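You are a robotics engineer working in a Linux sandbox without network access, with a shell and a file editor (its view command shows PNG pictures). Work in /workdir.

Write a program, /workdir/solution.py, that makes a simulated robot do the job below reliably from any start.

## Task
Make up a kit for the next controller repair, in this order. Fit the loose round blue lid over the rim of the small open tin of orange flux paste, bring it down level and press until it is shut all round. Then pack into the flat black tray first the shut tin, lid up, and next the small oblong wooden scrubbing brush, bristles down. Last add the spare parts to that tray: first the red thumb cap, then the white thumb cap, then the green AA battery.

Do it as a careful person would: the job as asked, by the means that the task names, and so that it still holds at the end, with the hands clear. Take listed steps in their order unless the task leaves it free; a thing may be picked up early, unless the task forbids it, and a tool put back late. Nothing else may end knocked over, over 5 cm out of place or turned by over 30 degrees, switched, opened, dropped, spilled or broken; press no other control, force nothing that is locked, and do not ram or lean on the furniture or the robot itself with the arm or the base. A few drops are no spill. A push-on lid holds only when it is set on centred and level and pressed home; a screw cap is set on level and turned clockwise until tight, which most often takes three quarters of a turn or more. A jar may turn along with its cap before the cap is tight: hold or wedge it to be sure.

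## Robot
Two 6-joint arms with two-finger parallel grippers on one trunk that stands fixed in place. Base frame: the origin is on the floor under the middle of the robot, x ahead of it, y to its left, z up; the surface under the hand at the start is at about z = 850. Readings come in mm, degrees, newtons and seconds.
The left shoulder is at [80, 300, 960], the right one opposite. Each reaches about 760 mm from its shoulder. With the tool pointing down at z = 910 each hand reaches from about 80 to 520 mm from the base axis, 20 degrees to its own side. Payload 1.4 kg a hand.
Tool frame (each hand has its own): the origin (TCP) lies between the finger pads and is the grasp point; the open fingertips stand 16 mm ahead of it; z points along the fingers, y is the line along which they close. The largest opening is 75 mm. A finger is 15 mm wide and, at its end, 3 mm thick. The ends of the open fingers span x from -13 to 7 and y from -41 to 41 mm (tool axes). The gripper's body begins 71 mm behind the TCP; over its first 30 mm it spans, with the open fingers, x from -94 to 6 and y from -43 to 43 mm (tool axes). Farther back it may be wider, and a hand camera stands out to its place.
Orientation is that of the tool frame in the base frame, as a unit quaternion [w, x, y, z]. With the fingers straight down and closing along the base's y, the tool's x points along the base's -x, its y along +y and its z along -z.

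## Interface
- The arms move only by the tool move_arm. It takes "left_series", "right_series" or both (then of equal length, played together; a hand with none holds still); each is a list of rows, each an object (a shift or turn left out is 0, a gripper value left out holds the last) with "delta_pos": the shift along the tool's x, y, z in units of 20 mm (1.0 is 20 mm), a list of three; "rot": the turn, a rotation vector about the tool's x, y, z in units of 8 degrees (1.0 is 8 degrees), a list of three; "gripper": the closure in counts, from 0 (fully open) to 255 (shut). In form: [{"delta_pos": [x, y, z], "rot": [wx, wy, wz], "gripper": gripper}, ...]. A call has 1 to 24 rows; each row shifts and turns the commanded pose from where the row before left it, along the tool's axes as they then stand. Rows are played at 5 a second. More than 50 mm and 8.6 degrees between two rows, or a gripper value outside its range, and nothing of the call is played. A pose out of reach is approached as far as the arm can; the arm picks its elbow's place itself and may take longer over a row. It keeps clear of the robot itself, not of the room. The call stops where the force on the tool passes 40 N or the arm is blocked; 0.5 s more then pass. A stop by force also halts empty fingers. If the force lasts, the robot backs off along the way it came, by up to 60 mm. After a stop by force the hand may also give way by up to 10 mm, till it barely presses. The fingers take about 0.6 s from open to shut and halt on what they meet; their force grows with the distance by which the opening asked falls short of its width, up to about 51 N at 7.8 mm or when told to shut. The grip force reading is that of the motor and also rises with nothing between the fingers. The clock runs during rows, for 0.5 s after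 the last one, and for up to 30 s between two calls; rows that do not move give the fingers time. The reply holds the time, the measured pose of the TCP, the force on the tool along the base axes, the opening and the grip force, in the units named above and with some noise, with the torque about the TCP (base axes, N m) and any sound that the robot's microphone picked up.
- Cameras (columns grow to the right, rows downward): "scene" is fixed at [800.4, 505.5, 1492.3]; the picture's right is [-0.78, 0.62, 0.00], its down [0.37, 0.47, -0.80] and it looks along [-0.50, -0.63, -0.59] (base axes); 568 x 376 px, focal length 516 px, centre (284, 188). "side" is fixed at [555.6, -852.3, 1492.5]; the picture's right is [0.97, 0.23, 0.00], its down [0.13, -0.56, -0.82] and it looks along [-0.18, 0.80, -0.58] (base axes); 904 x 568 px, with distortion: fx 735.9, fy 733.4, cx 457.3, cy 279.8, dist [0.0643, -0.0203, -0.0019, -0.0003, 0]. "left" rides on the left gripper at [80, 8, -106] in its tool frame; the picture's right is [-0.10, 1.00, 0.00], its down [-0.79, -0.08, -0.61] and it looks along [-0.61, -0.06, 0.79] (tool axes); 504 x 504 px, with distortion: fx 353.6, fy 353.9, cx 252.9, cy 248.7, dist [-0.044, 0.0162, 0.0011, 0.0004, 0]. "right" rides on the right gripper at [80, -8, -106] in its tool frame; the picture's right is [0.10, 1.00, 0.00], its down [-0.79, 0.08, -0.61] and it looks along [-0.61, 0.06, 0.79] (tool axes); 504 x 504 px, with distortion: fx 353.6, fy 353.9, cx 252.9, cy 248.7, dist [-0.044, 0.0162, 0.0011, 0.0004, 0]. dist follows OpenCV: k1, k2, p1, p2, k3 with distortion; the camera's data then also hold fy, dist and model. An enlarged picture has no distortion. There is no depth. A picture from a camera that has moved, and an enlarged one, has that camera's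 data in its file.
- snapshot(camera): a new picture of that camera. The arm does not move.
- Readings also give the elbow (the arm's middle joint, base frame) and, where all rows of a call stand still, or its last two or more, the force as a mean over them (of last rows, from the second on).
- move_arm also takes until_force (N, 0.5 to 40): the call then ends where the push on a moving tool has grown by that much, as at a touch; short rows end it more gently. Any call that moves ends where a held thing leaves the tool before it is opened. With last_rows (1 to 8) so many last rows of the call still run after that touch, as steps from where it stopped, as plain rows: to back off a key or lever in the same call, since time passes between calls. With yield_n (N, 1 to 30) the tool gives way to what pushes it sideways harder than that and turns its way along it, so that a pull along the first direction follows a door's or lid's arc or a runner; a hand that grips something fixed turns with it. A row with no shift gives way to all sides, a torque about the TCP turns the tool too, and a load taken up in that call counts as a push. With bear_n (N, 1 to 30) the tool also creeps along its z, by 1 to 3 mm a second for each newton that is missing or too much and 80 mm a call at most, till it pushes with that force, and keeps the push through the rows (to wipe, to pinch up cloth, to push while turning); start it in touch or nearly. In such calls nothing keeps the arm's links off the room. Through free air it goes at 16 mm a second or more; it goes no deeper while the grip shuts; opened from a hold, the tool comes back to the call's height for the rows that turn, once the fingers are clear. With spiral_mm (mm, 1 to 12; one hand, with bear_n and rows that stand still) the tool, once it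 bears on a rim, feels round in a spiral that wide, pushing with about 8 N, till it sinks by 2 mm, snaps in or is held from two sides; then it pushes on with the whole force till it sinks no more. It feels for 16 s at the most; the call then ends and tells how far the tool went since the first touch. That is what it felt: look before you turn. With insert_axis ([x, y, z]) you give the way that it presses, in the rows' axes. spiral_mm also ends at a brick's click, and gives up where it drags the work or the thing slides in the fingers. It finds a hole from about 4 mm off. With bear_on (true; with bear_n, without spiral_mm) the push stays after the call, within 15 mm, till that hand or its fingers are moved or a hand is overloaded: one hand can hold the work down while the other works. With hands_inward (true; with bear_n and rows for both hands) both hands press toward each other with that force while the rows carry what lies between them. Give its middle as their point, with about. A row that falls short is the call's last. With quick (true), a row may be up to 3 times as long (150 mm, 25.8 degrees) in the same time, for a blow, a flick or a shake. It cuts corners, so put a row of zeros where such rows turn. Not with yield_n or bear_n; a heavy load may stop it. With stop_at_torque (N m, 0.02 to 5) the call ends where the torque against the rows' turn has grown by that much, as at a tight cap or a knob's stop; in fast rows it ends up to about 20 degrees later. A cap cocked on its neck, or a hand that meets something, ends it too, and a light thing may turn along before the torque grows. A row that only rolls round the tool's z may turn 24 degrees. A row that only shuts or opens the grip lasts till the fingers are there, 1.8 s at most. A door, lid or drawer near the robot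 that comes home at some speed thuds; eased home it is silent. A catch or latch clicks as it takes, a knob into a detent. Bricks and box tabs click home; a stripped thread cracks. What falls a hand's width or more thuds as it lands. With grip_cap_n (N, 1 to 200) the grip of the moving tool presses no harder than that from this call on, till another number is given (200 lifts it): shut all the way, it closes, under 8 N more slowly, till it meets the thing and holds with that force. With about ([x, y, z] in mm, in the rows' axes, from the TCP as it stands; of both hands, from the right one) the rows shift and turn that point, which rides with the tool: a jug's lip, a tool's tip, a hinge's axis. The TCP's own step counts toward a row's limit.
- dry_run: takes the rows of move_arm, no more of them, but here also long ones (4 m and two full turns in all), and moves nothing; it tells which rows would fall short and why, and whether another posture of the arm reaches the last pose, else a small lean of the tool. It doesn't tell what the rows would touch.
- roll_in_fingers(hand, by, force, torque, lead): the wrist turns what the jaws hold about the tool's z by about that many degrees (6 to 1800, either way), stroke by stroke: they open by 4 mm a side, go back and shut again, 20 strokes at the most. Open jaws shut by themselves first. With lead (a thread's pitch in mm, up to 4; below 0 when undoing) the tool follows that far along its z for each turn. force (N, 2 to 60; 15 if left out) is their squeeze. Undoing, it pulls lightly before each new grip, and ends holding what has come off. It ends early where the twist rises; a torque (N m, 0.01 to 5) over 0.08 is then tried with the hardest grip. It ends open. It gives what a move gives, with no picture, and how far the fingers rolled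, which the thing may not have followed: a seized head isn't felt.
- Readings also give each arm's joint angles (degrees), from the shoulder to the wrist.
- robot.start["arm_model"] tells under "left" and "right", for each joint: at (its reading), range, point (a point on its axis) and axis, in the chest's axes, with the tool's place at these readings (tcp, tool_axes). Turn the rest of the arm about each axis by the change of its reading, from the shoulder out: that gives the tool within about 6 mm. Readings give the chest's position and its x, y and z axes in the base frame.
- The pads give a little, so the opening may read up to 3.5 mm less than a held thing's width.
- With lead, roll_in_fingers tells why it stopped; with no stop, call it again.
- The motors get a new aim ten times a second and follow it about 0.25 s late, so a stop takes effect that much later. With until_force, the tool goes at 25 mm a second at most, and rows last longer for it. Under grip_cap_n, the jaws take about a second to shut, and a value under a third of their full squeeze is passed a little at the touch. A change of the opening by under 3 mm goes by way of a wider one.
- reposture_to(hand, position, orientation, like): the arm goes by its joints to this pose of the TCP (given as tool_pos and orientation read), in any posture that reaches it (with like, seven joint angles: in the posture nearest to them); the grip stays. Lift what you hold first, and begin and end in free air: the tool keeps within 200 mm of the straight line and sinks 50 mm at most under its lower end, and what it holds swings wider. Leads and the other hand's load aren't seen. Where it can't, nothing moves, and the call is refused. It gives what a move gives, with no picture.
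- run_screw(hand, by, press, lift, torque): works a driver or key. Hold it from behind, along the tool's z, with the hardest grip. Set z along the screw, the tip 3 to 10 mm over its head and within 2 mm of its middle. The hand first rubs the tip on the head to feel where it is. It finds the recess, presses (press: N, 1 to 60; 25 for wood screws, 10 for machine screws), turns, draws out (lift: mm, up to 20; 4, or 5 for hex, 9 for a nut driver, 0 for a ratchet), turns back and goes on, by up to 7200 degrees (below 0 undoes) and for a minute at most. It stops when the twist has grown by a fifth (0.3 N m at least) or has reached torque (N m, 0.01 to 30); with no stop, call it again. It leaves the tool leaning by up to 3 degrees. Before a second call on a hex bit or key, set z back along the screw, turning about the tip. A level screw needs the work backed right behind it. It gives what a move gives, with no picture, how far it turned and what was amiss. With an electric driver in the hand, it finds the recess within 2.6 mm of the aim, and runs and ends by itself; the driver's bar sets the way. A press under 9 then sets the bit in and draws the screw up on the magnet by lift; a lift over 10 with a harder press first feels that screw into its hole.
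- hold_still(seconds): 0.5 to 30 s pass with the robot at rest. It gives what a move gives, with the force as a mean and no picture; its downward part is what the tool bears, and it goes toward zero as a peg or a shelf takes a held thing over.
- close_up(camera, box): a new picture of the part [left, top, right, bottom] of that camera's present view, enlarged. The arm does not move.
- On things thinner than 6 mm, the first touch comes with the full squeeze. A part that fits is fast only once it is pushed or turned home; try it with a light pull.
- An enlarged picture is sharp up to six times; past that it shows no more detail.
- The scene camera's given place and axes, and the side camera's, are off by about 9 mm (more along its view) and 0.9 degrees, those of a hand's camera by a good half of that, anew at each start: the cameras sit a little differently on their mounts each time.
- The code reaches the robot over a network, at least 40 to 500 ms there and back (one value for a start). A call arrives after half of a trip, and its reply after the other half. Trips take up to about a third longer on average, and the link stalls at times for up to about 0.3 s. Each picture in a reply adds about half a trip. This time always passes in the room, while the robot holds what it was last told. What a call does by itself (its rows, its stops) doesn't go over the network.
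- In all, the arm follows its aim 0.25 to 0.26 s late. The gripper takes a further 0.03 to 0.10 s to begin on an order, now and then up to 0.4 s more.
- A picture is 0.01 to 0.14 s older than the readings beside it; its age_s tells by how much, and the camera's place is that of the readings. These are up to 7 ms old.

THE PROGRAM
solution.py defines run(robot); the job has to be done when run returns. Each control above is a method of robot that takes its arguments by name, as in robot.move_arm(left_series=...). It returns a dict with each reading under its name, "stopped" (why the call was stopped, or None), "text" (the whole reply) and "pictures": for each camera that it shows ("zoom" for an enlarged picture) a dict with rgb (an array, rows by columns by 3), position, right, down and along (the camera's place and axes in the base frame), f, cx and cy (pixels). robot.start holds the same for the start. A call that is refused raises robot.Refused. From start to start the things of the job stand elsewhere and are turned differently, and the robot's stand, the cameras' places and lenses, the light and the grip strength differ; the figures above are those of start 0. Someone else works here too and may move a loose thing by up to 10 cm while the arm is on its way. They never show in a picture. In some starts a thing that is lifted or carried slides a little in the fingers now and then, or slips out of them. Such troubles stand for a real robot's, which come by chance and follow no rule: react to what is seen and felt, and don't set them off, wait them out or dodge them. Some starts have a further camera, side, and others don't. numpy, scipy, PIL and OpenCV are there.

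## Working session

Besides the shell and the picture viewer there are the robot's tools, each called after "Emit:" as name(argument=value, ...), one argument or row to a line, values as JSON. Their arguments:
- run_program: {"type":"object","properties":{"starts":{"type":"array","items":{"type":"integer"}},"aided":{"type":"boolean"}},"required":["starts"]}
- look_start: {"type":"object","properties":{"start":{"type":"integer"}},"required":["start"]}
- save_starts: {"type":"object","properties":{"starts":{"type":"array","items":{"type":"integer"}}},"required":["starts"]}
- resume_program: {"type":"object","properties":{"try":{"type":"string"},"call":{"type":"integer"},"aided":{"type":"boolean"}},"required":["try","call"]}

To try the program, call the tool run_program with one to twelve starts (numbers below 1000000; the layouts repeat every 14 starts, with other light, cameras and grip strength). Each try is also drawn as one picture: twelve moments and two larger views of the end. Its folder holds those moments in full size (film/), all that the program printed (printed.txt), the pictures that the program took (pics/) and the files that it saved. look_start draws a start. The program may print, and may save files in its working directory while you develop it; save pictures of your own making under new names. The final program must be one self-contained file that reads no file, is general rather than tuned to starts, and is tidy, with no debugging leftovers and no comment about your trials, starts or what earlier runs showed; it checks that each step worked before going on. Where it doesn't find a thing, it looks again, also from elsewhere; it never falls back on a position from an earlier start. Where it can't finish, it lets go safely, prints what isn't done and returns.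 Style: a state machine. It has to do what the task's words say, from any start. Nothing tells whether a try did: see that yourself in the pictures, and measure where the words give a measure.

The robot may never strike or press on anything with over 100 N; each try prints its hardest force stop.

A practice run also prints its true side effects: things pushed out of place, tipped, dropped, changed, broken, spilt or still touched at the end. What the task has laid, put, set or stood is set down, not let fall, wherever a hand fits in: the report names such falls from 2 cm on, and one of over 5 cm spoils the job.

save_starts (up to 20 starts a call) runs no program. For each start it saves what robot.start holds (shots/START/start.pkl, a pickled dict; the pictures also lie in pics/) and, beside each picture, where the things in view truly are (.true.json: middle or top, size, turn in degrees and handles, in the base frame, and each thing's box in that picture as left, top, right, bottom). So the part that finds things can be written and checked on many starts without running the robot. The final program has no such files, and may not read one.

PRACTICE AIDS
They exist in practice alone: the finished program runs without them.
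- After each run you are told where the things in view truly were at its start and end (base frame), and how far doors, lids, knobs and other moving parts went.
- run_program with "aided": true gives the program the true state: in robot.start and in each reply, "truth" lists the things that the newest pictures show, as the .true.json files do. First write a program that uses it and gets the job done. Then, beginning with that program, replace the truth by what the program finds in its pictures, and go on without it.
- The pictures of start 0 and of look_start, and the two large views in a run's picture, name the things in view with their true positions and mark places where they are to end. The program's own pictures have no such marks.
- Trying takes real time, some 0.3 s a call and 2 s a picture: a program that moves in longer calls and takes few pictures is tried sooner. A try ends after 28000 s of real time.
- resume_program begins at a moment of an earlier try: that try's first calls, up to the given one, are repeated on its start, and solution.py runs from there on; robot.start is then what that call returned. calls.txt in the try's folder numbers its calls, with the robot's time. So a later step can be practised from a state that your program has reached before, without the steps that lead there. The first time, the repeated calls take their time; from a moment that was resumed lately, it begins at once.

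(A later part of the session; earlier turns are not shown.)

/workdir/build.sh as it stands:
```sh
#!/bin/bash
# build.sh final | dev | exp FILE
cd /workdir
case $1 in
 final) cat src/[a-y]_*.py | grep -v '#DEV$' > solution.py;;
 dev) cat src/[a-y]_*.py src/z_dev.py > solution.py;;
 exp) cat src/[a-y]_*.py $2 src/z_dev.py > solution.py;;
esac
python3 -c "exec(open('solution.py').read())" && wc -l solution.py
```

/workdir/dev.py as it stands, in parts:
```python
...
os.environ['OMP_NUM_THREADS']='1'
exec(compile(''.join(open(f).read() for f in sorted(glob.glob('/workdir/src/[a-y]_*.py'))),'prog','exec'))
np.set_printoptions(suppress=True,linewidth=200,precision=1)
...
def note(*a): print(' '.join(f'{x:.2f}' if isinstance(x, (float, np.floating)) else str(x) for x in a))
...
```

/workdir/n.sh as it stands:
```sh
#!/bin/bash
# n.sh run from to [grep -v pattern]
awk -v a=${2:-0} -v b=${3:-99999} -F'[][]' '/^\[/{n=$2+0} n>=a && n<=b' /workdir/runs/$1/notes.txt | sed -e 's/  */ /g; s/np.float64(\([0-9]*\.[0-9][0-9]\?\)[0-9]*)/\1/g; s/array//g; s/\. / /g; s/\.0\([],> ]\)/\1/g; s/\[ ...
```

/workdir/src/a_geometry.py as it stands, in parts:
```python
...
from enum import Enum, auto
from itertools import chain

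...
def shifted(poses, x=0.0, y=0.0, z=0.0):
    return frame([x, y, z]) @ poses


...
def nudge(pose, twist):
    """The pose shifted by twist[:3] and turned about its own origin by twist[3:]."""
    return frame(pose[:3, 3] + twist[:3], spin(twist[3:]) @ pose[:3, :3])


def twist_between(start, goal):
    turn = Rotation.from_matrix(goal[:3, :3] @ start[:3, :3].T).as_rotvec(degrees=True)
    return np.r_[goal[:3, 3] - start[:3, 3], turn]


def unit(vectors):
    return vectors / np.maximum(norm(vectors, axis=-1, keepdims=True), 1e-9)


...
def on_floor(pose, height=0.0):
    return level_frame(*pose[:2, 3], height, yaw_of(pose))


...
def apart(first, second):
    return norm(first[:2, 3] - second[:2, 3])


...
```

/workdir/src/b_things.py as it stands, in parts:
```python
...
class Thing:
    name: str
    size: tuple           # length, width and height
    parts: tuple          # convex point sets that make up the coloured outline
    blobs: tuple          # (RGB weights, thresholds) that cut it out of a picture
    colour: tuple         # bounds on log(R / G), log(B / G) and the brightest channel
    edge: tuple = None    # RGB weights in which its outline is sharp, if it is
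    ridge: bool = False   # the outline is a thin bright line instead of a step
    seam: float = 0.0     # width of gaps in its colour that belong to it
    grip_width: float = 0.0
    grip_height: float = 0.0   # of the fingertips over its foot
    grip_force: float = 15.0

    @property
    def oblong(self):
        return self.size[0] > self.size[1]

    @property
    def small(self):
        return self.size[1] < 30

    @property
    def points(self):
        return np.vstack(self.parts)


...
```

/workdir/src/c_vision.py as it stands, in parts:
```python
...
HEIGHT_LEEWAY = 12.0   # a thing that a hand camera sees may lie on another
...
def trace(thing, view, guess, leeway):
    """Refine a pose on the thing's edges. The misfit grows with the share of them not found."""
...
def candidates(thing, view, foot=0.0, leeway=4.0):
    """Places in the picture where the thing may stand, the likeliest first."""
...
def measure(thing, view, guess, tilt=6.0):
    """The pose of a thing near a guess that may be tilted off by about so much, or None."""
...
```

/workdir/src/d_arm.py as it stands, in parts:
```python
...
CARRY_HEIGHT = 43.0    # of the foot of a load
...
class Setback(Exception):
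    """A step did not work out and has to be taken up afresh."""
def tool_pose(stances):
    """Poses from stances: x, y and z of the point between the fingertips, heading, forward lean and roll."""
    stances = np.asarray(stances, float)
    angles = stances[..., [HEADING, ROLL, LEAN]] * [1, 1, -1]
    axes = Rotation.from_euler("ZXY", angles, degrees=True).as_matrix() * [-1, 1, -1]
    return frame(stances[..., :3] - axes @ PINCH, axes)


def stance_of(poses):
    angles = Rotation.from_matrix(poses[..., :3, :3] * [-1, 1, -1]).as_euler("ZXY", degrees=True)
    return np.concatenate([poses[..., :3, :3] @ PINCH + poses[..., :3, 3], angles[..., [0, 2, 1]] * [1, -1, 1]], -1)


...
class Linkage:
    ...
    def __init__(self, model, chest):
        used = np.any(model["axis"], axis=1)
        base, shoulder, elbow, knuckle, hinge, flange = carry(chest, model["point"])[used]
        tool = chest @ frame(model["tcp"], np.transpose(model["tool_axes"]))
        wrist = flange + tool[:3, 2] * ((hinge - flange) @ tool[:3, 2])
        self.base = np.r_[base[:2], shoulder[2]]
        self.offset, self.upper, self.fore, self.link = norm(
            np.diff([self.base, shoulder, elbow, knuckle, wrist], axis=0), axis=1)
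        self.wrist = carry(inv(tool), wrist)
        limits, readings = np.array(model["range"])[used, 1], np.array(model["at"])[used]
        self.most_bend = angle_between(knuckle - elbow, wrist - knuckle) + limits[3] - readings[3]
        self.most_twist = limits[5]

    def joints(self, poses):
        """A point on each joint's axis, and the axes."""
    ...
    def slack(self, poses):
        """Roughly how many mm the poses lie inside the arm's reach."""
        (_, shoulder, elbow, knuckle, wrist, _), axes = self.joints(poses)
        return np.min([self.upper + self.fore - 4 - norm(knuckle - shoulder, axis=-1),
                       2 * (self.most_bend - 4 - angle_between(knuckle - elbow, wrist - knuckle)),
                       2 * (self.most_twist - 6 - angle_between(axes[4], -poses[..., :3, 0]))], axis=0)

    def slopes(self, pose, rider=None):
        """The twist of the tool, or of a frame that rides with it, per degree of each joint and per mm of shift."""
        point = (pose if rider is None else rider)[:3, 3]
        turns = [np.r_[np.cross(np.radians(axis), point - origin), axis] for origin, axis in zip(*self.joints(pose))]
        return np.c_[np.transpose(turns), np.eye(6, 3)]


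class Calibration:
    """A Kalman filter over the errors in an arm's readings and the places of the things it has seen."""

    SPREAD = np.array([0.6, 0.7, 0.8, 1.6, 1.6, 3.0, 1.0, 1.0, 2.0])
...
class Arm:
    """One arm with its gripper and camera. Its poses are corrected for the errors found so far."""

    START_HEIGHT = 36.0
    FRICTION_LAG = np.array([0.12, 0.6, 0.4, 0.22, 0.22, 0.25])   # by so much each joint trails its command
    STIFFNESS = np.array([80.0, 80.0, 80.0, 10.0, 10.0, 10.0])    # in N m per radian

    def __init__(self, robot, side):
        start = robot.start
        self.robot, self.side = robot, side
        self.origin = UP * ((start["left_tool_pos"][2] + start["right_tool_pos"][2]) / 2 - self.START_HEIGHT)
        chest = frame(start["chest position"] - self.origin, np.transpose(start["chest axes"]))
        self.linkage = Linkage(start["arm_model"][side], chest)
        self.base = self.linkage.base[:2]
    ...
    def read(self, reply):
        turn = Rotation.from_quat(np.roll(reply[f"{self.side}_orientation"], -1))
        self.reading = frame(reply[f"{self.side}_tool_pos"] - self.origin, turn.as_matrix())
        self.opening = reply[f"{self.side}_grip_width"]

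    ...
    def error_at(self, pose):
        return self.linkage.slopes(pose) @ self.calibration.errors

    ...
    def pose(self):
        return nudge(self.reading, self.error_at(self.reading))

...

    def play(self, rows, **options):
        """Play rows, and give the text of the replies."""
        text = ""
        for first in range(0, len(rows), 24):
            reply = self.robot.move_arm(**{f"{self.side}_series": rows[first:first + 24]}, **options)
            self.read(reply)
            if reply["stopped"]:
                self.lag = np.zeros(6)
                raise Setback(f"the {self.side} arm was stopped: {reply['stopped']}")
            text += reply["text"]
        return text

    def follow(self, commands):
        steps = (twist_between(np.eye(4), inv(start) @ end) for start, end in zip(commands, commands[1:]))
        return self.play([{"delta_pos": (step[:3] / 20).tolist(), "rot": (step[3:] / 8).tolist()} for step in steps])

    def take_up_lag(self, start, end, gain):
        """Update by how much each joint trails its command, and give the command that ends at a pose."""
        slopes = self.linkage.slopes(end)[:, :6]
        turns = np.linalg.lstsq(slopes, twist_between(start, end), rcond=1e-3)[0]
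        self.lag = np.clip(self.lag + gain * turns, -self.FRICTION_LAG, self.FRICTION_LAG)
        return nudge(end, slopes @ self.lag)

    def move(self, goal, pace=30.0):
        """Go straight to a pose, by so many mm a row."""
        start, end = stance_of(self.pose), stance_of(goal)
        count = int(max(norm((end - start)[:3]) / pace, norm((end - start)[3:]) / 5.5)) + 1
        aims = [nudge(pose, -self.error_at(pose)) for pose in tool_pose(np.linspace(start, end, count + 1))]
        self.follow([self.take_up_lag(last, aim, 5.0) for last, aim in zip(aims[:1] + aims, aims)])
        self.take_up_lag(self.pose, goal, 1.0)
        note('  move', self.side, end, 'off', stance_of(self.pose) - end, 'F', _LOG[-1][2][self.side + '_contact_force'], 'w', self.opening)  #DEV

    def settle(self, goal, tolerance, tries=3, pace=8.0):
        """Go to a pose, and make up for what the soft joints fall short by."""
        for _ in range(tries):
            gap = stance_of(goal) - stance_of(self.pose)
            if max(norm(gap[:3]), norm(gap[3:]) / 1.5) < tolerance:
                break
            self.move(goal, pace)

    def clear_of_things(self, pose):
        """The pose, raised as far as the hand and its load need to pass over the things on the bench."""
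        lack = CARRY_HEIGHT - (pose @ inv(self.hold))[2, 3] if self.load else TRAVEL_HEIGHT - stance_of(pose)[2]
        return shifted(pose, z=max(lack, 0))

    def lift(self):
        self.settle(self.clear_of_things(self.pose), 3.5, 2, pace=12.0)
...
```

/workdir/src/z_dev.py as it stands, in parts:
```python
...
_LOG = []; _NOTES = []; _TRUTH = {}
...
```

```bash
cd /workdir; W=220 ./n.sh 012_start1 22 75 'calib|TEXT'
```

```text
[22] move right [470.2 -216.9 20.1 45 25 0] off [0.2 0.2 -0.1 -0 -0 0] F [4.3 0 -0.8] w 74.80
[23] move right [470.2 -216.9 11.6 45 25 0] off [2.2 0.6 0.8 0.1 0.3 -0.1] F [-0.2 -1.5 2.7] w 74.80
[24] move right [470.2 -216.9 8.6 45 25 0] off [-0.9 -0.4 -2 -0.1 -0.1 0.2] F [-2.2 -0.6 3.3] w 74.80
[25] move right [470.2 -216.9 8.6 45 25 0] off [0.2 0.2 -0.3 -0.1 -0 -0.2] F [5.2 0.9 1.1] w 74.80
[26] grip 0 35 -> 59.30 [470.5 -216.3 8.2 44.9 24.9 -0.2]
[27] load (([0.5 0.6 0.1 0.1 -0.1 1.4]) 0 ([469.9 -216.6 0.4 1.3]) 0.2) <lid@27 [470 -210 854] yaw -90 tilt 0 z [850 858]>
[28] move right [469.7 -216.7 51.1 44.9 25 -0.2] off [-0.2 0.2 -2.5 0.2 -0.4 0.1] F [0.9 0.1 -3] w 59.30
[29] load (([-0.1 -0  0  0  -0.1 -3.9]) 0 ([468.7 -216.6 40.6 -2.5]) 0.2) <lid@29 [468 -210 894] yaw -90 tilt 0 z [890 898]>
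[29] == ALIGN_LID blue lid
[30] move right [529.9 -348 51.1 -7.6 24.7 -0.1] off [2.2 3.3 1.7 0.4 0.1 -0.3] F [-8.7 1.4 -2.8] w 59.30
[31] move right [529.9 -348 51.1 -7.6 24.7 -0.1] off [2.5 -0.3 2.3 -0 0.5 -0.3] F [10.2 -0.5 2.2] w 59.30
[32] load (([0.2 -0.1 -0.2 -0.4 0.1 -0.4]) 0 ([532.1 -348.3 44.5 -55.4]) 0.7) <lid@32 [533 -337 898] yaw -142 tilt 0 z [894 902]>
[34] seen open tin [520.1 -346.8 0 -0] <tin@34 [519 -337 859] yaw -62 tilt 0 z [850 868]>
[34] == FIT_LID blue lid
[35] move right [519.8 -346.8 42.3 -7.2 24.8 0.3] off [-0.9 -1.7 -1 -0.3 -0.3 -0.1] F [6.3 -0.1 -0.2] w 59.30
[36] move right [519.8 -346.8 42.3 -7.2 24.8 0.3] off [-1.5 -0.6 -1.2 -0 -0.3 -0] F [4.1 -0.9 0.2] w 59.30
[37] move right [519.8 -346.8 42.3 -7.2 24.8 0.3] off [0.9 -0.1 1 0.1 0.4 0.2] F [-1.2 0.8 -2.5] w 59.30
[38] load (([-0  0.1 0  0.2 -0.2 0.4]) 0 ([520.6 -347  35.3 -54.6]) 0.7) <lid@38 [521 -338 890] yaw -141 tilt 1 z [885 894]>
[39] seen open tin [519.5 -346.9 0 -0] <tin@39 [519 -337 859] yaw -62 tilt 0 z [850 868]>
[40] move right [520.1 -339.2 36.1 -7.6 24.9 -11.9] off [2.1 -1.3 2.8 -0.1 0.7 0.5] F [2.7 -1.5 0.5] w 59.30
[41] move right [520.1 -339.2 36.1 -7.6 24.9 -11.9] off [0.9 -0.3 1.1 0.1 0.2 0.1] F [-0.1 -0.6 1.6] w 59.30
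[42] move right [520.1 -339.2 36.1 -7.6 24.9 -11.9] off [-0.3 -0 -1 -0.3 -0 -0.4] F [-7.3 -0.2 -0.1] w 59.30
[42] hook above <lid@42 [520 -332 883] yaw -142 tilt 12 z [870 897]> <tin@42 [519 -337 859] yaw -62 tilt 0 z [850 868]>
[43] move right [520.1 -339.2 29.1 -7.6 24.9 -11.9] off [-1.2 0.4 -1.5 -0.1 -0.3 -0.4] F [3.4 -0.6 1.6] w 59.30
[44] move right [520.1 -339.2 29.1 -7.6 24.9 -11.9] off [-1.3 1.5 -1.7 0.2 -0.5 0.1] F [-3.6 1.3 -3.3] w 59.30
[45] move right [520.1 -339.2 29.1 -7.6 24.9 -11.9] off [0.5 -0.6 -1.3 0 0 -0.1] F [1.2 0.2 -1] w 59.30
[45] hook down <lid@45 [520 -331 875] yaw -142 tilt 12 z [862 889]> <tin@45 [519 -337 859] yaw -62 tilt 0 z [850 868]>
[46] move right [518.9 -351.1 29.1 -7.6 24.9 -11.9] off [1.8 2.7 -0.7 0.3 0.1 0.2] F [4.7 0.8 -0.5] w 59.30
[46] hook <lid@46 [521 -339 876] yaw -142 tilt 12 z [863 889]> <tin@46 [520 -340 859] yaw -60 tilt 0 z [850 868]>
[47] move right [518.1 -358.8 22.8 -7.6 24.6 0] off [0.9 -1 2 -0.2 0.4 0.1] F [-3.5 1.2 -0.6] w 59.30
[47] hook <lid@47 [519 -349 872] yaw -142 tilt 0 z [868 877]> <tin@47 [520 -346 859] yaw -59 tilt 0 z [850 868]>
[48] move right [518.1 -359.3 21.3 -7.6 24.6 0] off [1 -0.4 2.9 -0.1 0.5 -0] F [1.5 -0.5 2.8] w 59.30
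[48] hook <lid@48 [520 -349 872] yaw -141 tilt 1 z [867 876]> <tin@48 [520 -346 859] yaw -59 tilt 0 z [850 868]>
[48] == PRESS_LID blue lid
[49] press 8 [519.6 -359.5 24 -7.5 25.1 0.4] False <lid@49 [520 -349 872] yaw -141 tilt 1 z [867 876]> <tin@49 [520 -346 859] yaw -59 tilt 0 z [850 868]>
[50] load (([-0.3 0.1 0.3 0.1 0.8 -1.1]) 0 ([519.3 -359.4 15.9 -56]) 0.5) <lid@50 [520 -349 872] yaw -141 tilt 1 z [867 876]>
[51] press 19 [519.8 -359.7 23 -7.5 24.9 0.9] False <lid@51 [520 -349 871] yaw -141 tilt 2 z [866 877]> <tin@51 [520 -346 859] yaw -59 tilt 0 z [850 868]>
[52] load (([0.3 -0  0.5 1.3 -0.3 -0.3]) 0 ([519.5 -358.8 15.5 -56.3]) 2.2) <lid@52 [520 -349 871] yaw -141 tilt 2 z [866 877]>
[53] move right [519.2 -359 50.5 -7.5 25 0.8] off [0.2 -0.7 -2.9 -0.1 -0.4 -0.5] F [-2.5 0.5 -3.2] w 59.30
[53] == ALIGN_LID blue lid
[54] move right [531 -360.9 50.5 -6.3 25.2 -1.3] off [1.9 -2 4.7 -0.1 0.8 -0.5] F [-5.8 0.1 -1.2] w 59.30
[55] move right [531 -360.9 50.5 -6.3 25.2 -1.3] off [-2.5 -0.7 -3.2 -0.1 -0.9 -0.3] F [-5.8 -0.5 -0.7] w 59.30
[56] load (([0.1 -0.1 -0.2 -0.2 -0.1 -2.6]) 0 ([528  -361.6 40  -57.8]) 0.8) <lid@56 [529 -354 896] yaw -140 tilt 1 z [891 900]>
[58] seen open tin [519.6 -353.8 0 -55.1] <tin@58 [520 -346 859] yaw -59 tilt 0 z [850 868]>
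[58] == FIT_LID blue lid
[59] move right [519.3 -353.6 41.7 -3.6 25.1 -1.1] off [0.4 -0.1 -3.6 0.3 -0.7 -0.2] F [8.5 -2.3 0.9] w 59.30
[60] move right [519.3 -353.6 41.7 -3.6 25.1 -1.1] off [-0.8 -0.3 0.1 0 -0.1 -0.2] F [4.2 -0.8 -0.3] w 59.30
[61] load (([-0.1 0  0.1 0.2 -0  -0.6]) 0 ([518.3 -353.9 34.1 -55.6]) 0.1) <lid@61 [519 -346 890] yaw -138 tilt 0 z [886 894]>
[62] seen open tin [519.6 -353.8 0 -55.1] <tin@62 [520 -346 859] yaw -59 tilt 0 z [850 868]>
[63] move right [518.5 -361.2 35.4 -3 25.8 10.7] off [0.2 2.9 1.7 0.6 0.3 0.1] F [-3.9 1.6 1.3] w 59.30
[64] move right [518.5 -361.2 35.4 -3 25.8 10.7] off [0.6 -0.7 0.6 0.2 0.1 -0] F [-3.5 2.3 0.9] w 59.30
[64] hook above <lid@64 [520 -350 885] yaw -137 tilt 12 z [872 898]> <tin@64 [520 -346 859] yaw -59 tilt 0 z [850 868]>
[65] move right [518.5 -361.2 28.4 -3 25.8 10.7] off [1 -0.6 0.7 0 0.2 0] F [-1.6 0.5 1.9] w 59.30
[66] move right [518.5 -361.2 28.4 -3 25.8 10.7] off [0.2 -0 0 -0.2 -0 0.2] F [0.3 0.2 0.7] w 59.30
[66] hook down <lid@66 [520 -350 877] yaw -138 tilt 12 z [864 890]> <tin@66 [520 -346 859] yaw -59 tilt 0 z [850 868]>
[67] move right [519.9 -349.2 28.4 -3 25.8 10.7] off [0.3 -4.2 -0.9 -0.2 0 -0.2] F [8.8 -4.1 0.6] w 59.30
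[67] hook <lid@67 [521 -345 875] yaw -138 tilt 12 z [862 888]> <tin@67 [521 -343 859] yaw -60 tilt 0 z [850 868]>
[68] move right [520.8 -341.7 22.1 -3 25 -1.3] off [0.4 -1.4 0.7 -0.5 0.1 -0.1] F [0.4 -1.9 1.5] w 59.30
[68] hook <lid@68 [522 -335 872] yaw -137 tilt 0 z [867 876]> <tin@68 [522 -335 859] yaw -59 tilt 1 z [850 869]>
[69] move right [520.8 -341.2 20.6 -3 25 -1.3] off [2.2 0.6 2.1 -0.1 0.4 -0.2] F [2 -2.2 2.4] w 59.30
[69] hook <lid@69 [524 -333 872] yaw -137 tilt 1 z [867 876]> <tin@69 [524 -333 859] yaw -59 tilt 1 z [850 869]>
[69] == PRESS_LID blue lid
[70] press 8 [522.9 -340.2 19.8 -3 25.5 -1.7] False <lid@70 [524 -333 868] yaw -137 tilt 1 z [864 873]> <tin@70 [524 -333 859] yaw -59 tilt 0 z [850 868]>
[71] load (([-0.1 0  0.1 0.1 0.2 -0.9]) 0 ([522.7 -340.2 12.4 -56]) 0.3) <lid@71 [524 -333 868] yaw -137 tilt 1 z [864 873]>
[72] press 19 [522.6 -339.6 18.5 -3 25.3 -1.5] True <lid@72 [523 -332 867] yaw -137 tilt 0 z [863 871]> <tin@72 [523 -332 859] yaw -59 tilt 0 z [850 868]>
[73] grip 75.00 30 -> 75.00 [521.9 -339 17.8 -2.8 25.2 -1.3]
[74] move right [521.9 -339 60 -2.8 25.2 -1.3] off [-1.8 0.7 -2.8 0.1 -0.7 0.3] F [1.3 0.2 -4.1] w 75.00
[75] grip 75.00 30 -> 75.00 [520.1 -338.1 57.1 -2.7 24.5 -1]
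[75] == CHECK_LID blue lid
```

```bash
cd /workdir; python3 --version; python3 - <<'E'
import re
def sub(f,a,b):
    s=open(f).read(); assert s.count(a)==1,(f,a,s.count(a)); open(f,'w').write(s.replace(a,b))
sub('src/b_things.py','''    @property
    def small(self):
        return self.size[1] < 30

''','')
f='src/d_arm.py'
sub(f,'''        self.most_twist = limits[5]
''','''        self.most_twist = limits[5]
        self.most_stretch = self.upper + self.fore - 9   # a straighter arm shakes
''')
sub(f,'''self.upper + self.fore - 4 - norm(knuckle - shoulder, axis=-1)''','''self.most_stretch - norm(knuckle - shoulder, axis=-1)''')
sub(f,'''    def slopes(self, pose, rider=None):''','''    def drawn_in(self, pose):
        """The pose, drawn toward the shoulder by as much as it would overstretch the arm."""
        (_, shoulder, _, knuckle, _, _), _ = self.joints(pose)
        span = knuckle - shoulder
        return shifted(pose, *unit(span[:2]) * min(self.most_stretch - norm(span), 0))

    def slopes(self, pose, rider=None):''')
sub(f,'''        return np.c_[np.transpose(turns), np.eye(6, 3)]
''','''        return np.c_[np.transpose(turns), np.eye(6, 3)]

    def turns(self, start, end):
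        """How far each joint turns between two poses that lie close together."""
        return np.linalg.lstsq(self.slopes(end)[:, :6], twist_between(start, end), rcond=1e-3)[0]
''')
s=open(f).read(); a=s.index('    def take_up_lag'); b=s.index('    def clear_of_things')
s=s[:a]+'''    def take_up_lag(self, start, end, gain):
        """Update by how much each joint trails its command, and give the command that ends at a pose."""
        self.lag = np.clip(self.lag + gain * self.linkage.turns(start, end), -self.FRICTION_LAG, self.FRICTION_LAG)
        return nudge(end, self.linkage.slopes(end)[:, :6] @ self.lag)

    def move(self, goal, pace=30.0):
        """Go straight to a pose by at most so many mm a row, easing in and out so as not to shake the arm."""
        goal = self.linkage.drawn_in(goal)
        way, step = np.linspace(stance_of(self.pose), stance_of(goal), 20, retstep=True)
        least = max(norm(step[:3]) / pace, norm(step[3:]) / 5.5)
        clock = np.cumsum([0] + [max(least, *abs(self.linkage.turns(*pair)) / self.JOINT_PACE)
                                 for pair in pairwise(tool_pose(way))])
        for first, last in pairwise(np.linspace(0, clock[-1], int(clock[-1] / 21) + 2)):
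            speeds = np.convolve(np.ones(int(last - first) + 1), [0, 1, 2, 2, 1])
            times = first + (last - first) * speeds.cumsum() / speeds.sum()
            stances = np.transpose([np.interp(times, clock, column) for column in way.T])
            aims = [nudge(pose, -self.error_at(pose)) for pose in tool_pose(stances)]
            self.follow([self.take_up_lag(*pair, 5.0) for pair in pairwise(aims[:1] + aims)])
        self.take_up_lag(self.pose, goal, 1.0)
        note('  move', self.side, way[-1], 'off', stance_of(self.pose) - way[-1], 'F', _LOG[-1][2][self.side + '_contact_force'], 'w', self.opening)  #DEV

    def settle(self, goal, tolerance, tries=3, pace=8.0):
        """Go to a pose, and make up for what the soft joints fall short by."""
        for _ in range(tries):
            gap = stance_of(self.linkage.drawn_in(goal)) - stance_of(self.pose)
            if max(norm(gap[:3]), norm(gap[3:]) / 1.5) < tolerance:
                break
            self.move(goal, pace)

'''+s[b:]
open(f,'w').write(s)
sub(f,'''    START_HEIGHT = 36.0
''','''    START_HEIGHT = 36.0
    JOINT_PACE = 4.0   # degrees a row
''')
s=open(f).read(); a=s.index('    def play'); b=s.index('    def take_up_lag')
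s=s[:a]+'''    def play(self, rows, **options):
        """Play rows, and give the text of the reply."""
        reply = self.robot.move_arm(**{f"{self.side}_series": rows}, **options)
        self.read(reply)
        if reply["stopped"]:
            self.lag = np.zeros(6)
            raise Setback(f"the {self.side} arm was stopped: {reply['stopped']}")
        return reply["text"]

    def follow(self, commands):
        steps = (twist_between(np.eye(4), inv(start) @ end) for start, end in pairwise(commands))
        return self.play([{"delta_pos": (step[:3] / 20).tolist(), "rot": (step[3:] / 8).tolist()} for step in steps])

'''+s[b:]
open(f,'w').write(s)
sub('src/a_geometry.py','from itertools import chain','from itertools import chain, pairwise')
E
grep -n "measure(" src/*.py; grep -n "fit_pose(" src/*.py
```

```text
Python 3.13.15
src/c_vision.py:211:def measure(thing, view, guess, tilt=6.0):
src/c_vision.py:225:    found = [measure(thing, view, nudge(guess @ middle, np.r_[0, 0, 0, turn]) @ inv(middle), 15.0) for turn in turns]
src/d_arm.py:318:        sighting = view and measure(self.load, view, self.load_pose, 10.0)
src/f_bench.py:102:        sighting = view and measure(thing, view, guess)
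src/c_vision.py:75:def fit_pose(view, pose, points, normals, targets, prior, leeway, noise):
src/c_vision.py:141:        pose, spread, left = fit_pose(view, pose, points[found], normals[found], targets[found],
src/c_vision.py:195:        pose, spread, left = fit_pose(view, pose, extremes[shown], directions[shown], targets[shown],
src/d_arm.py:55:        pose, _, left = fit_pose(view, pose, points, normals, targets, np.eye(4), [4, 4, 7, 0.35, 0.35, 0.35], 0.4)
```

```bash
cd /workdir; cat > ed.py <<'E'
def sub(f,a,b):
    f='/workdir/src/'+{'a':'a_geometry','b':'b_things','c':'c_vision','d':'d_arm','e':'e_plan','f':'f_bench','g':'g_job','z':'z_dev'}[f]+'.py'
    s=open(f).read()
    if isinstance(a,tuple):
        i=s.index(a[0]); j=s.index(a[1],i+1) if a[1] else len(s); s=s[:i]+b+s[j:]
    else:
        assert s.count(a)==1,(f,a,s.count(a)); s=s.replace(a,b)
    open(f,'w').write(s)
E
python3 - <<'E'
from ed import sub
sub('c','''    stiffness, pull = np.diag(np.asarray(leeway, float) ** -2), twist_between(pose, prior)
''','''    springs = np.kron(np.eye(2), on_floor(prior)[:3, :3]) / leeway
    stiffness, pull = springs @ springs.T, twist_between(pose, prior)
''')
sub('c',('def measure(','def middle_of_toppled'),'''def measure(thing, view, guess, tilt=6.0, held=False):
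    """The pose of a thing near a guess that may be tilted off by about so much, or None."""
    if not thing.edge:
        found = [match for match in candidates(thing, view, guess[2, 3], HEIGHT_LEEWAY)
                 if apart(match.pose, guess) < 25]
    elif thing.oblong and held:
        found = [trace(thing, view, guess, [4, 1.5, 6, 1.5, tilt / 2, 1.5])]
    else:
        found = [trace(thing, view, guess, [99, 99, HEIGHT_LEEWAY, tilt, tilt, 30 if thing.oblong else tilt])]
    return found[0] if found and found[0] and found[0].misfit < (0.5 if held else 1) else None


''')
sub('d','measure(self.load, view, self.load_pose, 10.0)','measure(self.load, view, self.load_pose, 10.0, held=True)')
sub('e','''@dataclass
class Grasp:''','''def squared(hold):
    """The hold on an oblong thing once the closing fingers have centred it and turned it in line with them."""
    along, _, height, heading, lean, _ = stance_of(hold)
    return tool_pose([along, 0, height, 180 * round(heading / 180), lean, 0])


@dataclass
class Grasp:''')
sub('e','shifted(hands, z=CARRY_HEIGHT)) + 6)','shifted(hands, z=CARRY_HEIGHT)) + 10)')
sub('e','''    steps = ((6, 12, 22), (6, 12, 15), (-6, 12, 15), (-12, 0, 14.5), (-12.5, 0, 13))   # offset, tilt, low edge''',
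'''    steps = ((6, 12, 22), (6, 12, 15), (-6, 12, 15), (-10, 4, 13.5), (-11.5, 0, 12))   # offset, tilt, low edge''')
sub('g','''        arm.load, arm.hold = thing, inv(place) @ arm.pose
''','''        hold = inv(place) @ arm.pose
        arm.load, arm.hold = thing, squared(hold) if thing.oblong else hold
''')
E
./build.sh dev
```

```text
1404 solution.py
```

Emit:
run_program(
  starts=[12,2,3,4,5,6,9,10],
  aided=true,
)

```text
start 12: the program ran to its end; ended at 515 s after 302 calls; force stops 0; side effects: none; picture: runs/016_start12/film.png
truly, at the start (base frame, mm): flux tin middle [495.0, -203.0, 859.0], turned -27.0 degrees; board tray top [640.0, -2.0, 852.0], turned 85.0 degrees; board brush middle [687.0, -161.0, 867.0], turned -163.0 degrees; spare thumb cap middle [569.0, 208.0, 859.0], turned 171.0 degrees; spare thumb cap middle [391.0, 55.0, 859.0], turned -154.0 degrees; aa battery middle [372.0, 179.0, 857.0], turned 143.0 degrees; flux tin lid middle [470.0, -110.0, 854.0], turned -90.0 degrees; sponge middle [650.0, 220.0, 866.0]; insulating tape middle [470.0, -40.0, 859.0], turned -90.0 degrees; rubber stamp middle [665.0, 385.0, 889.0], turned -90.0 degrees; repair ticket middle [637.0, 500.0, 850.0], turned -90.0 degrees; new joystick module middle [746.0, 210.0, 863.0], turned -90.0 degrees; new joystick module middle [746.0, 172.0, 863.0], turned -90.0 degrees; scrap tray middle [770.0, 300.0, 867.0], turned -90.0 degrees; worn joystick module middle [773.0, 322.0, 863.0], turned -90.0 degrees; new joystick module middle [746.0, 134.0, 863.0], turned -90.0 degrees
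truly, at the end (base frame, mm): flux tin middle [595.0, 14.0, 861.0], turned -5.0 degrees; board tray top [640.0, -2.0, 852.0], turned 85.0 degrees; board brush middle [655.0, -30.0, 869.0], turned -141.0 degrees; spare thumb cap middle [581.0, 56.0, 861.0], turned 141.0 degrees; spare thumb cap middle [580.0, -44.0, 861.0], turned 168.0 degrees; aa battery middle [656.0, 61.0, 859.0], turned 172.0 degrees; repair ticket middle [637.0, 500.0, 850.0], turned -90.0 degrees; rubber stamp middle [665.0, 385.0, 889.0], turned -90.0 degrees; tweezers middle [691.0, -618.0, 853.0], turned -90.0 degrees
truly, parts that move: tweezers leg turns from 0 (shut) to 4 (open) degrees: -0 at the start, -0 to -0 on the way, -0 at the end; flux remover spray trigger turns from 0 (shut) to 20 (open) degrees: -0 at the start, -0 to -0 on the way, -0 at the end; ultrasonic cleaner start button slides from 0 (shut) to 2 (open) mm: -0 at the start, -0 to -0 on the way, -0 at the end
GRASP: the right arm was stopped: stopped in row 3 (right hand): the held thing left the tool; the commanded pose is now the measured one
GRASP: the left arm was stopped: stopped in row 7 (left hand): the held thing left the tool; the commanded pose is now the measured one
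The kit is made up.
calls 302 pics 86 cpu 34

start 2: the program ran to its end; ended at 468 s after 255 calls; force stops 0; side effects: none; picture: runs/016_start2/film.png
truly, at the start (base frame, mm): flux tin middle [454.0, -277.0, 859.0], turned -33.0 degrees; board tray top [570.0, 30.0, 852.0], turned -90.0 degrees; board brush middle [555.0, -193.0, 867.0], turned 11.0 degrees; spare thumb cap middle [458.0, 177.0, 859.0], turned 23.0 degrees; spare thumb cap middle [309.0, 148.0, 859.0], turned -167.0 degrees; aa battery middle [359.0, 50.0, 857.0], turned 176.0 degrees; sponge middle [600.0, 220.0, 866.0]; rubber stamp middle [615.0, 385.0, 889.0], turned -90.0 degrees; repair ticket middle [587.0, 500.0, 850.0], turned -90.0 degrees; new joystick module middle [696.0, 210.0, 863.0], turned -90.0 degrees; tweezers middle [641.0, -618.0, 853.0], turned -90.0 degrees; scrap tray middle [720.0, 300.0, 867.0], turned -90.0 degrees; board tray middle [570.0, 30.0, 856.0], turned -90.0 degrees; new joystick module middle [696.0, 172.0, 863.0], turned -90.0 degrees; worn joystick module middle [723.0, 322.0, 863.0], turned -90.0 degrees; tweezers leg middle [646.0, -620.0, 853.0], turned to -0.0 degrees (shut 0.0, open 4.0)
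truly, at the end (base frame, mm): flux tin middle [522.0, 51.0, 861.0], turned -2.0 degrees; board tray top [570.0, 29.0, 852.0], turned -90.0 degrees; board brush middle [585.0, -13.0, 869.0], turned 14.0 degrees; spare thumb cap middle [618.0, 79.0, 861.0], turned 16.0 degrees; spare thumb cap middle [499.0, -23.0, 861.0], turned 167.0 degrees; aa battery middle [596.0, 47.0, 859.0], turned 168.0 degrees; repair ticket middle [587.0, 500.0, 850.0], turned -90.0 degrees; rubber stamp middle [615.0, 385.0, 889.0], turned -90.0 degrees; tweezers middle [641.0, -618.0, 853.0], turned -90.0 degrees; ink pad middle [700.0, 495.0, 858.0], turned -90.0 degrees; tweezers leg middle [646.0, -620.0, 853.0], turned to -0.0 degrees (shut 0.0, open 4.0); sponge middle [600.0, 220.0, 866.0]; pry tool middle [666.0, -605.0, 852.0], turned -94.0 degrees
truly, parts that move: tweezers leg turns from 0 (shut) to 4 (open) degrees: -0 at the start, -0 to -0 on the way, -0 at the end; flux remover spray trigger turns from 0 (shut) to 20 (open) degrees: -0 at the start, -0 to -0 on the way, -0 at the end
The kit is made up.
calls 255 pics 85 cpu 47

start 3: the program ran to its end; ended at 433 s after 254 calls; force stops 0; side effects: none; picture: runs/016_start3/film.png
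truly, at the start (base frame, mm): flux tin middle [512.0, -178.0, 859.0], turned 131.0 degrees; board tray top [570.0, -20.0, 852.0], turned -90.0 degrees; board brush middle [510.0, -286.0, 867.0], turned 7.0 degrees; spare thumb cap middle [458.0, 118.0, 859.0], turned -40.0 degrees; spare thumb cap middle [368.0, 77.0, 859.0], turned 70.0 degrees; aa battery middle [371.0, 19.0, 857.0], turned -139.0 degrees; flux tin lid middle [420.0, -160.0, 854.0], turned -90.0 degrees; insulating tape middle [420.0, -90.0, 859.0], turned -90.0 degrees; rubber stamp middle [615.0, 335.0, 889.0], turned -90.0 degrees; sponge middle [600.0, 170.0, 866.0]; repair ticket middle [587.0, 450.0, 850.0], turned -90.0 degrees; ink pad middle [700.0, 445.0, 858.0], turned -90.0 degrees; scrap tray middle [720.0, 250.0, 867.0], turned -90.0 degrees; worn joystick module middle [723.0, 272.0, 863.0], turned -90.0 degrees; new joystick module middle [696.0, 160.0, 863.0], turned -90.0 degrees; worn joystick module middle [723.0, 233.0, 863.0], turned -50.0 degrees
truly, at the end (base frame, mm): flux tin middle [526.0, -54.0, 861.0], turned 145.0 degrees; board tray top [573.0, -23.0, 852.0], turned -90.0 degrees; board brush middle [579.0, 15.0, 869.0], turned 30.0 degrees; spare thumb cap middle [508.0, 22.0, 861.0], turned -46.0 degrees; spare thumb cap middle [616.0, -77.0, 861.0], turned 25.0 degrees; aa battery middle [597.0, -32.0, 859.0], turned -154.0 degrees; repair ticket middle [587.0, 450.0, 850.0], turned -90.0 degrees; rubber stamp middle [615.0, 335.0, 889.0], turned -90.0 degrees; ink pad middle [700.0, 445.0, 858.0], turned -90.0 degrees; tweezers middle [641.0, -668.0, 853.0], turned -90.0 degrees; tweezers leg middle [646.0, -670.0, 853.0], turned to -0.0 degrees (shut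 0.0, open 4.0); insulating tape middle [420.0, -90.0, 859.0], turned -90.0 degrees; pry tool middle [666.0, -655.0, 852.0], turned -94.0 degrees; sponge middle [600.0, 170.0, 866.0]
truly, parts that move: flux remover spray trigger turns from 0 (shut) to 20 (open) degrees: -0 at the start, -0 to -0 on the way, -0 at the end; ultrasonic cleaner start button slides from 0 (shut) to 2 (open) mm: -0 at the start, -0 to -0 on the way, -0 at the end; tweezers leg turns from 0 (shut) to 4 (open) degrees: -0 at the start, -0 to -0 on the way, -0 at the end
The kit is made up.
calls 254 pics 78 cpu 42

start 4: the program ran to its end; ended at 452 s after 268 calls; force stops 0; side effects: none; picture: runs/016_start4/film.png
truly, at the start (base frame, mm): flux tin middle [477.0, -274.0, 859.0], turned 25.0 degrees; board tray top [620.0, -20.0, 852.0], turned -90.0 degrees; board brush middle [659.0, -245.0, 867.0], turned 143.0 degrees; spare thumb cap middle [494.0, 144.0, 859.0], turned -91.0 degrees; spare thumb cap middle [438.0, 111.0, 859.0], turned 124.0 degrees; aa battery middle [393.0, 39.0, 857.0], turned -154.0 degrees; rubber stamp middle [665.0, 335.0, 889.0], turned -90.0 degrees; sponge middle [650.0, 170.0, 866.0]; repair ticket middle [637.0, 450.0, 850.0], turned -90.0 degrees; ink pad middle [750.0, 445.0, 858.0], turned -90.0 degrees; new joystick module middle [746.0, 160.0, 863.0], turned -90.0 degrees; scrap tray middle [770.0, 250.0, 867.0], turned -90.0 degrees; worn joystick module middle [773.0, 272.0, 863.0], turned -90.0 degrees; worn joystick module middle [773.0, 233.0, 863.0], turned -50.0 degrees; board tray middle [620.0, -20.0, 856.0], turned -90.0 degrees; new joystick module middle [746.0, 122.0, 863.0], turned -90.0 degrees
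truly, at the end (base frame, mm): flux tin middle [575.0, -35.0, 861.0], turned 45.0 degrees; board tray top [620.0, -19.0, 852.0], turned -90.0 degrees; board brush middle [649.0, -50.0, 869.0], turned -143.0 degrees; spare thumb cap middle [554.0, 14.0, 861.0], turned -114.0 degrees; spare thumb cap middle [540.0, -77.0, 861.0], turned 87.0 degrees; aa battery middle [590.0, 28.0, 859.0], turned 153.0 degrees; repair ticket middle [637.0, 450.0, 850.0], turned -90.0 degrees; rubber stamp middle [665.0, 335.0, 889.0], turned -90.0 degrees; insulating tape middle [470.0, -90.0, 859.0], turned -90.0 degrees
truly, parts that move: tweezers leg turns from 0 (shut) to 4 (open) degrees: -0 at the start, -0 to -0 on the way, -0 at the end; flux remover spray trigger turns from 0 (shut) to 20 (open) degrees: -0 at the start, -0 to -0 on the way, -0 at the end; ultrasonic cleaner start button slides from 0 (shut) to 2 (open) mm: -0 at the start, -0 to -0 on the way, -0 at the end
The kit is made up.
calls 268 pics 92 cpu 40

start 5: the program ran to its end; ended at 421 s after 259 calls; force stops 0; side effects: none; picture: runs/016_start5/film.png
truly, at the start (base frame, mm): flux tin middle [541.0, -320.0, 859.0], turned 152.0 degrees; board tray top [610.0, -3.0, 852.0], turned 2.0 degrees; board brush middle [697.0, -262.0, 867.0], turned 19.0 degrees; spare thumb cap middle [562.0, 125.0, 859.0], turned -149.0 degrees; spare thumb cap middle [450.0, 86.0, 859.0], turned -87.0 degrees; aa battery middle [474.0, -3.0, 857.0], turned 144.0 degrees; rubber stamp middle [665.0, 335.0, 889.0], turned -90.0 degrees; sponge middle [650.0, 170.0, 866.0]; repair ticket middle [637.0, 450.0, 850.0], turned -90.0 degrees; ink pad middle [750.0, 445.0, 858.0], turned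 -90.0 degrees; board tray middle [610.0, -3.0, 856.0], turned 2.0 degrees; new joystick module middle [746.0, 160.0, 863.0], turned -90.0 degrees; scrap tray middle [770.0, 250.0, 867.0], turned -90.0 degrees; new joystick module middle [746.0, 122.0, 863.0], turned -90.0 degrees; insulating tape middle [470.0, -90.0, 859.0], turned -90.0 degrees; tweezers middle [691.0, -668.0, 853.0], turned -90.0 degrees
truly, at the end (base frame, mm): flux tin middle [571.0, -6.0, 861.0], turned -180.0 degrees; board tray top [610.0, -3.0, 852.0], turned 2.0 degrees; board brush middle [632.0, -43.0, 869.0], turned 25.0 degrees; spare thumb cap middle [549.0, 54.0, 861.0], turned -130.0 degrees; spare thumb cap middle [553.0, -69.0, 861.0], turned -105.0 degrees; aa battery middle [602.0, 59.0, 859.0], turned 155.0 degrees; repair ticket middle [637.0, 450.0, 850.0], turned -90.0 degrees; rubber stamp middle [665.0, 335.0, 889.0], turned -90.0 degrees; insulating tape middle [470.0, -90.0, 859.0], turned -90.0 degrees; tweezers middle [691.0, -668.0, 853.0], turned -90.0 degrees; ink pad middle [750.0, 445.0, 858.0], turned -90.0 degrees
truly, parts that move: tweezers leg turns from 0 (shut) to 4 (open) degrees: -0 at the start, -0 to -0 on the way, -0 at the end; flux remover spray trigger turns from 0 (shut) to 20 (open) degrees: -0 at the start, -0 to -0 on the way, -0 at the end
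The kit is made up.
calls 259 pics 78 cpu 35

start 6: the program ran to its end; ended at 414 s after 249 calls; force stops 0; side effects: none; picture: runs/016_start6/film.png
truly, at the start (base frame, mm): flux tin middle [514.0, -219.0, 859.0], turned -99.0 degrees; board tray top [562.0, 18.0, 852.0], turned 1.0 degrees; board brush middle [696.0, -133.0, 867.0], turned -23.0 degrees; spare thumb cap middle [465.0, 186.0, 859.0], turned 24.0 degrees; spare thumb cap middle [392.0, 154.0, 859.0], turned 153.0 degrees; aa battery middle [322.0, 61.0, 857.0], turned -56.0 degrees; flux tin lid middle [420.0, -110.0, 854.0], turned -90.0 degrees; sponge middle [600.0, 220.0, 866.0]; rubber stamp middle [615.0, 385.0, 889.0], turned -90.0 degrees; insulating tape middle [420.0, -40.0, 859.0], turned -90.0 degrees; repair ticket middle [587.0, 500.0, 850.0], turned -90.0 degrees; new joystick module middle [696.0, 210.0, 863.0], turned -90.0 degrees; scrap tray middle [720.0, 300.0, 867.0], turned -90.0 degrees; new joystick module middle [696.0, 172.0, 863.0], turned -90.0 degrees; worn joystick module middle [723.0, 283.0, 863.0], turned -50.0 degrees; board tray middle [562.0, 18.0, 856.0], turned 1.0 degrees
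truly, at the end (base frame, mm): flux tin middle [516.0, 15.0, 861.0], turned -72.0 degrees; board tray top [562.0, 18.0, 852.0], turned 1.0 degrees; board brush middle [600.0, 11.0, 869.0], turned 60.0 degrees; spare thumb cap middle [498.0, 78.0, 861.0], turned -3.0 degrees; spare thumb cap middle [499.0, -46.0, 861.0], turned 146.0 degrees; aa battery middle [555.0, 87.0, 859.0], turned -40.0 degrees; repair ticket middle [587.0, 500.0, 850.0], turned -90.0 degrees; rubber stamp middle [615.0, 385.0, 889.0], turned -90.0 degrees; tweezers middle [641.0, -618.0, 853.0], turned -90.0 degrees; tweezers leg middle [646.0, -620.0, 853.0], turned to -0.0 degrees (shut 0.0, open 4.0); ink pad middle [700.0, 495.0, 858.0], turned -90.0 degrees; pry tool middle [666.0, -605.0, 852.0], turned -94.0 degrees; sponge middle [600.0, 220.0, 866.0]
truly, parts that move: flux remover spray trigger turns from 0 (shut) to 20 (open) degrees: -0 at the start, -0 to -0 on the way, -0 at the end; ultrasonic cleaner start button slides from 0 (shut) to 2 (open) mm: -0 at the start, -0 to -0 on the way, -0 at the end; battery charger left release latch turns from 0 (shut) to 12 (open) degrees: -0 at the start, -0 to -0 on the way, -0 at the end; tweezers leg turns from 0 (shut) to 4 (open) degrees: -0 at the start, -0 to -0 on the way, -0 at the end
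The kit is made up.
calls 249 pics 79 cpu 42

start 9: the program ran to its end; ended at 444 s after 250 calls; force stops 0; side effects: none; picture: runs/016_start9/film.png
truly, at the start (base frame, mm): flux tin middle [520.0, -378.0, 859.0], turned -118.0 degrees; board tray top [651.0, -106.0, 852.0], turned -95.0 degrees; board brush middle [698.0, -350.0, 867.0], turned -156.0 degrees; spare thumb cap middle [477.0, 152.0, 859.0], turned -156.0 degrees; spare thumb cap middle [347.0, 62.0, 859.0], turned -164.0 degrees; aa battery middle [386.0, 12.0, 857.0], turned 172.0 degrees; repair ticket middle [637.0, 400.0, 850.0], turned -90.0 degrees; rubber stamp middle [665.0, 285.0, 889.0], turned -90.0 degrees; sponge middle [650.0, 120.0, 866.0]; ink pad middle [750.0, 395.0, 858.0], turned -90.0 degrees; worn joystick module middle [773.0, 222.0, 863.0], turned -90.0 degrees; scrap tray middle [770.0, 200.0, 867.0], turned -90.0 degrees; worn joystick module middle [773.0, 183.0, 863.0], turned -50.0 degrees; new joystick module middle [746.0, 110.0, 863.0], turned -90.0 degrees; flux tin lid middle [470.0, -210.0, 854.0], turned -90.0 degrees; new joystick module middle [746.0, 72.0, 863.0], turned -90.0 degrees
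truly, at the end (base frame, mm): flux tin middle [603.0, -117.0, 861.0], turned -90.0 degrees; board tray top [651.0, -106.0, 852.0], turned -95.0 degrees; board brush middle [675.0, -150.0, 869.0], turned -167.0 degrees; spare thumb cap middle [657.0, -98.0, 861.0], turned 163.0 degrees; spare thumb cap middle [588.0, -53.0, 861.0], turned 170.0 degrees; aa battery middle [628.0, -51.0, 859.0], turned -158.0 degrees; repair ticket middle [637.0, 400.0, 850.0], turned -90.0 degrees; insulating tape middle [470.0, -140.0, 859.0], turned -90.0 degrees; rubber stamp middle [665.0, 285.0, 889.0], turned -90.0 degrees
truly, parts that move: tweezers leg turns from 0 (shut) to 4 (open) degrees: -0 at the start, -0 to -0 on the way, -0 at the end; flux remover spray trigger turns from 0 (shut) to 20 (open) degrees: -0 at the start, -0 to -0 on the way, -0 at the end; battery charger right release latch turns from 0 (shut) to 12 (open) degrees: -0 at the start, -0 to -0 on the way, -0 at the end; ultrasonic cleaner start button slides from 0 (shut) to 2 (open) mm: -0 at the start, -0 to -0 on the way, -0 at the end
The kit is made up.
calls 250 pics 78 cpu 34

start 10: the program ran to its end; ended at 480 s after 264 calls; force stops 0; side effects: none; picture: runs/016_start10/film.png
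truly, at the start (base frame, mm): flux tin middle [425.0, -255.0, 859.0], turned 40.0 degrees; board tray top [618.0, -70.0, 852.0], turned -61.0 degrees; board brush middle [673.0, -261.0, 867.0], turned -160.0 degrees; spare thumb cap middle [527.0, 186.0, 859.0], turned -53.0 degrees; spare thumb cap middle [341.0, 171.0, 859.0], turned 120.0 degrees; aa battery middle [336.0, 126.0, 857.0], turned 163.0 degrees; sponge middle [600.0, 220.0, 866.0]; flux tin lid middle [420.0, -110.0, 854.0], turned -90.0 degrees; rubber stamp middle [615.0, 385.0, 889.0], turned -90.0 degrees; repair ticket middle [587.0, 500.0, 850.0], turned -90.0 degrees; insulating tape middle [420.0, -40.0, 859.0], turned -90.0 degrees; new joystick module middle [696.0, 210.0, 863.0], turned -90.0 degrees; scrap tray middle [720.0, 300.0, 867.0], turned -90.0 degrees; worn joystick module middle [723.0, 283.0, 863.0], turned -50.0 degrees; worn joystick module middle [723.0, 322.0, 863.0], turned -90.0 degrees; new joystick module middle [696.0, 172.0, 863.0], turned -90.0 degrees
truly, at the end (base frame, mm): flux tin middle [558.0, -76.0, 861.0], turned 54.0 degrees; board tray top [618.0, -70.0, 852.0], turned -61.0 degrees; board brush middle [645.0, -58.0, 869.0], turned -144.0 degrees; spare thumb cap middle [639.0, 1.0, 861.0], turned -65.0 degrees; spare thumb cap middle [583.0, -146.0, 861.0], turned 78.0 degrees; aa battery middle [635.0, -115.0, 859.0], turned -162.0 degrees; repair ticket middle [587.0, 500.0, 850.0], turned -90.0 degrees; rubber stamp middle [615.0, 385.0, 889.0], turned -90.0 degrees; ink pad middle [700.0, 495.0, 858.0], turned -90.0 degrees; tweezers middle [641.0, -618.0, 853.0], turned -90.0 degrees; sponge middle [600.0, 220.0, 866.0]; tweezers leg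 middle [646.0, -620.0, 853.0], turned to -0.0 degrees (shut 0.0, open 4.0); pry tool middle [666.0, -605.0, 852.0], turned -94.0 degrees
truly, parts that move: flux remover spray trigger turns from 0 (shut) to 20 (open) degrees: -0 at the start, -0 to -0 on the way, -0 at the end; battery charger right release latch turns from 0 (shut) to 12 (open) degrees: -0 at the start, -0 to -0 on the way, -0 at the end; ultrasonic cleaner start button slides from 0 (shut) to 2 (open) mm: -0 at the start, -0 to -0 on the way, -0 at the end; tweezers leg turns from 0 (shut) to 4 (open) degrees: -0 at the start, -0 to -0 on the way, -0 at the end
The kit is made up.
calls 264 pics 84 cpu 38
```

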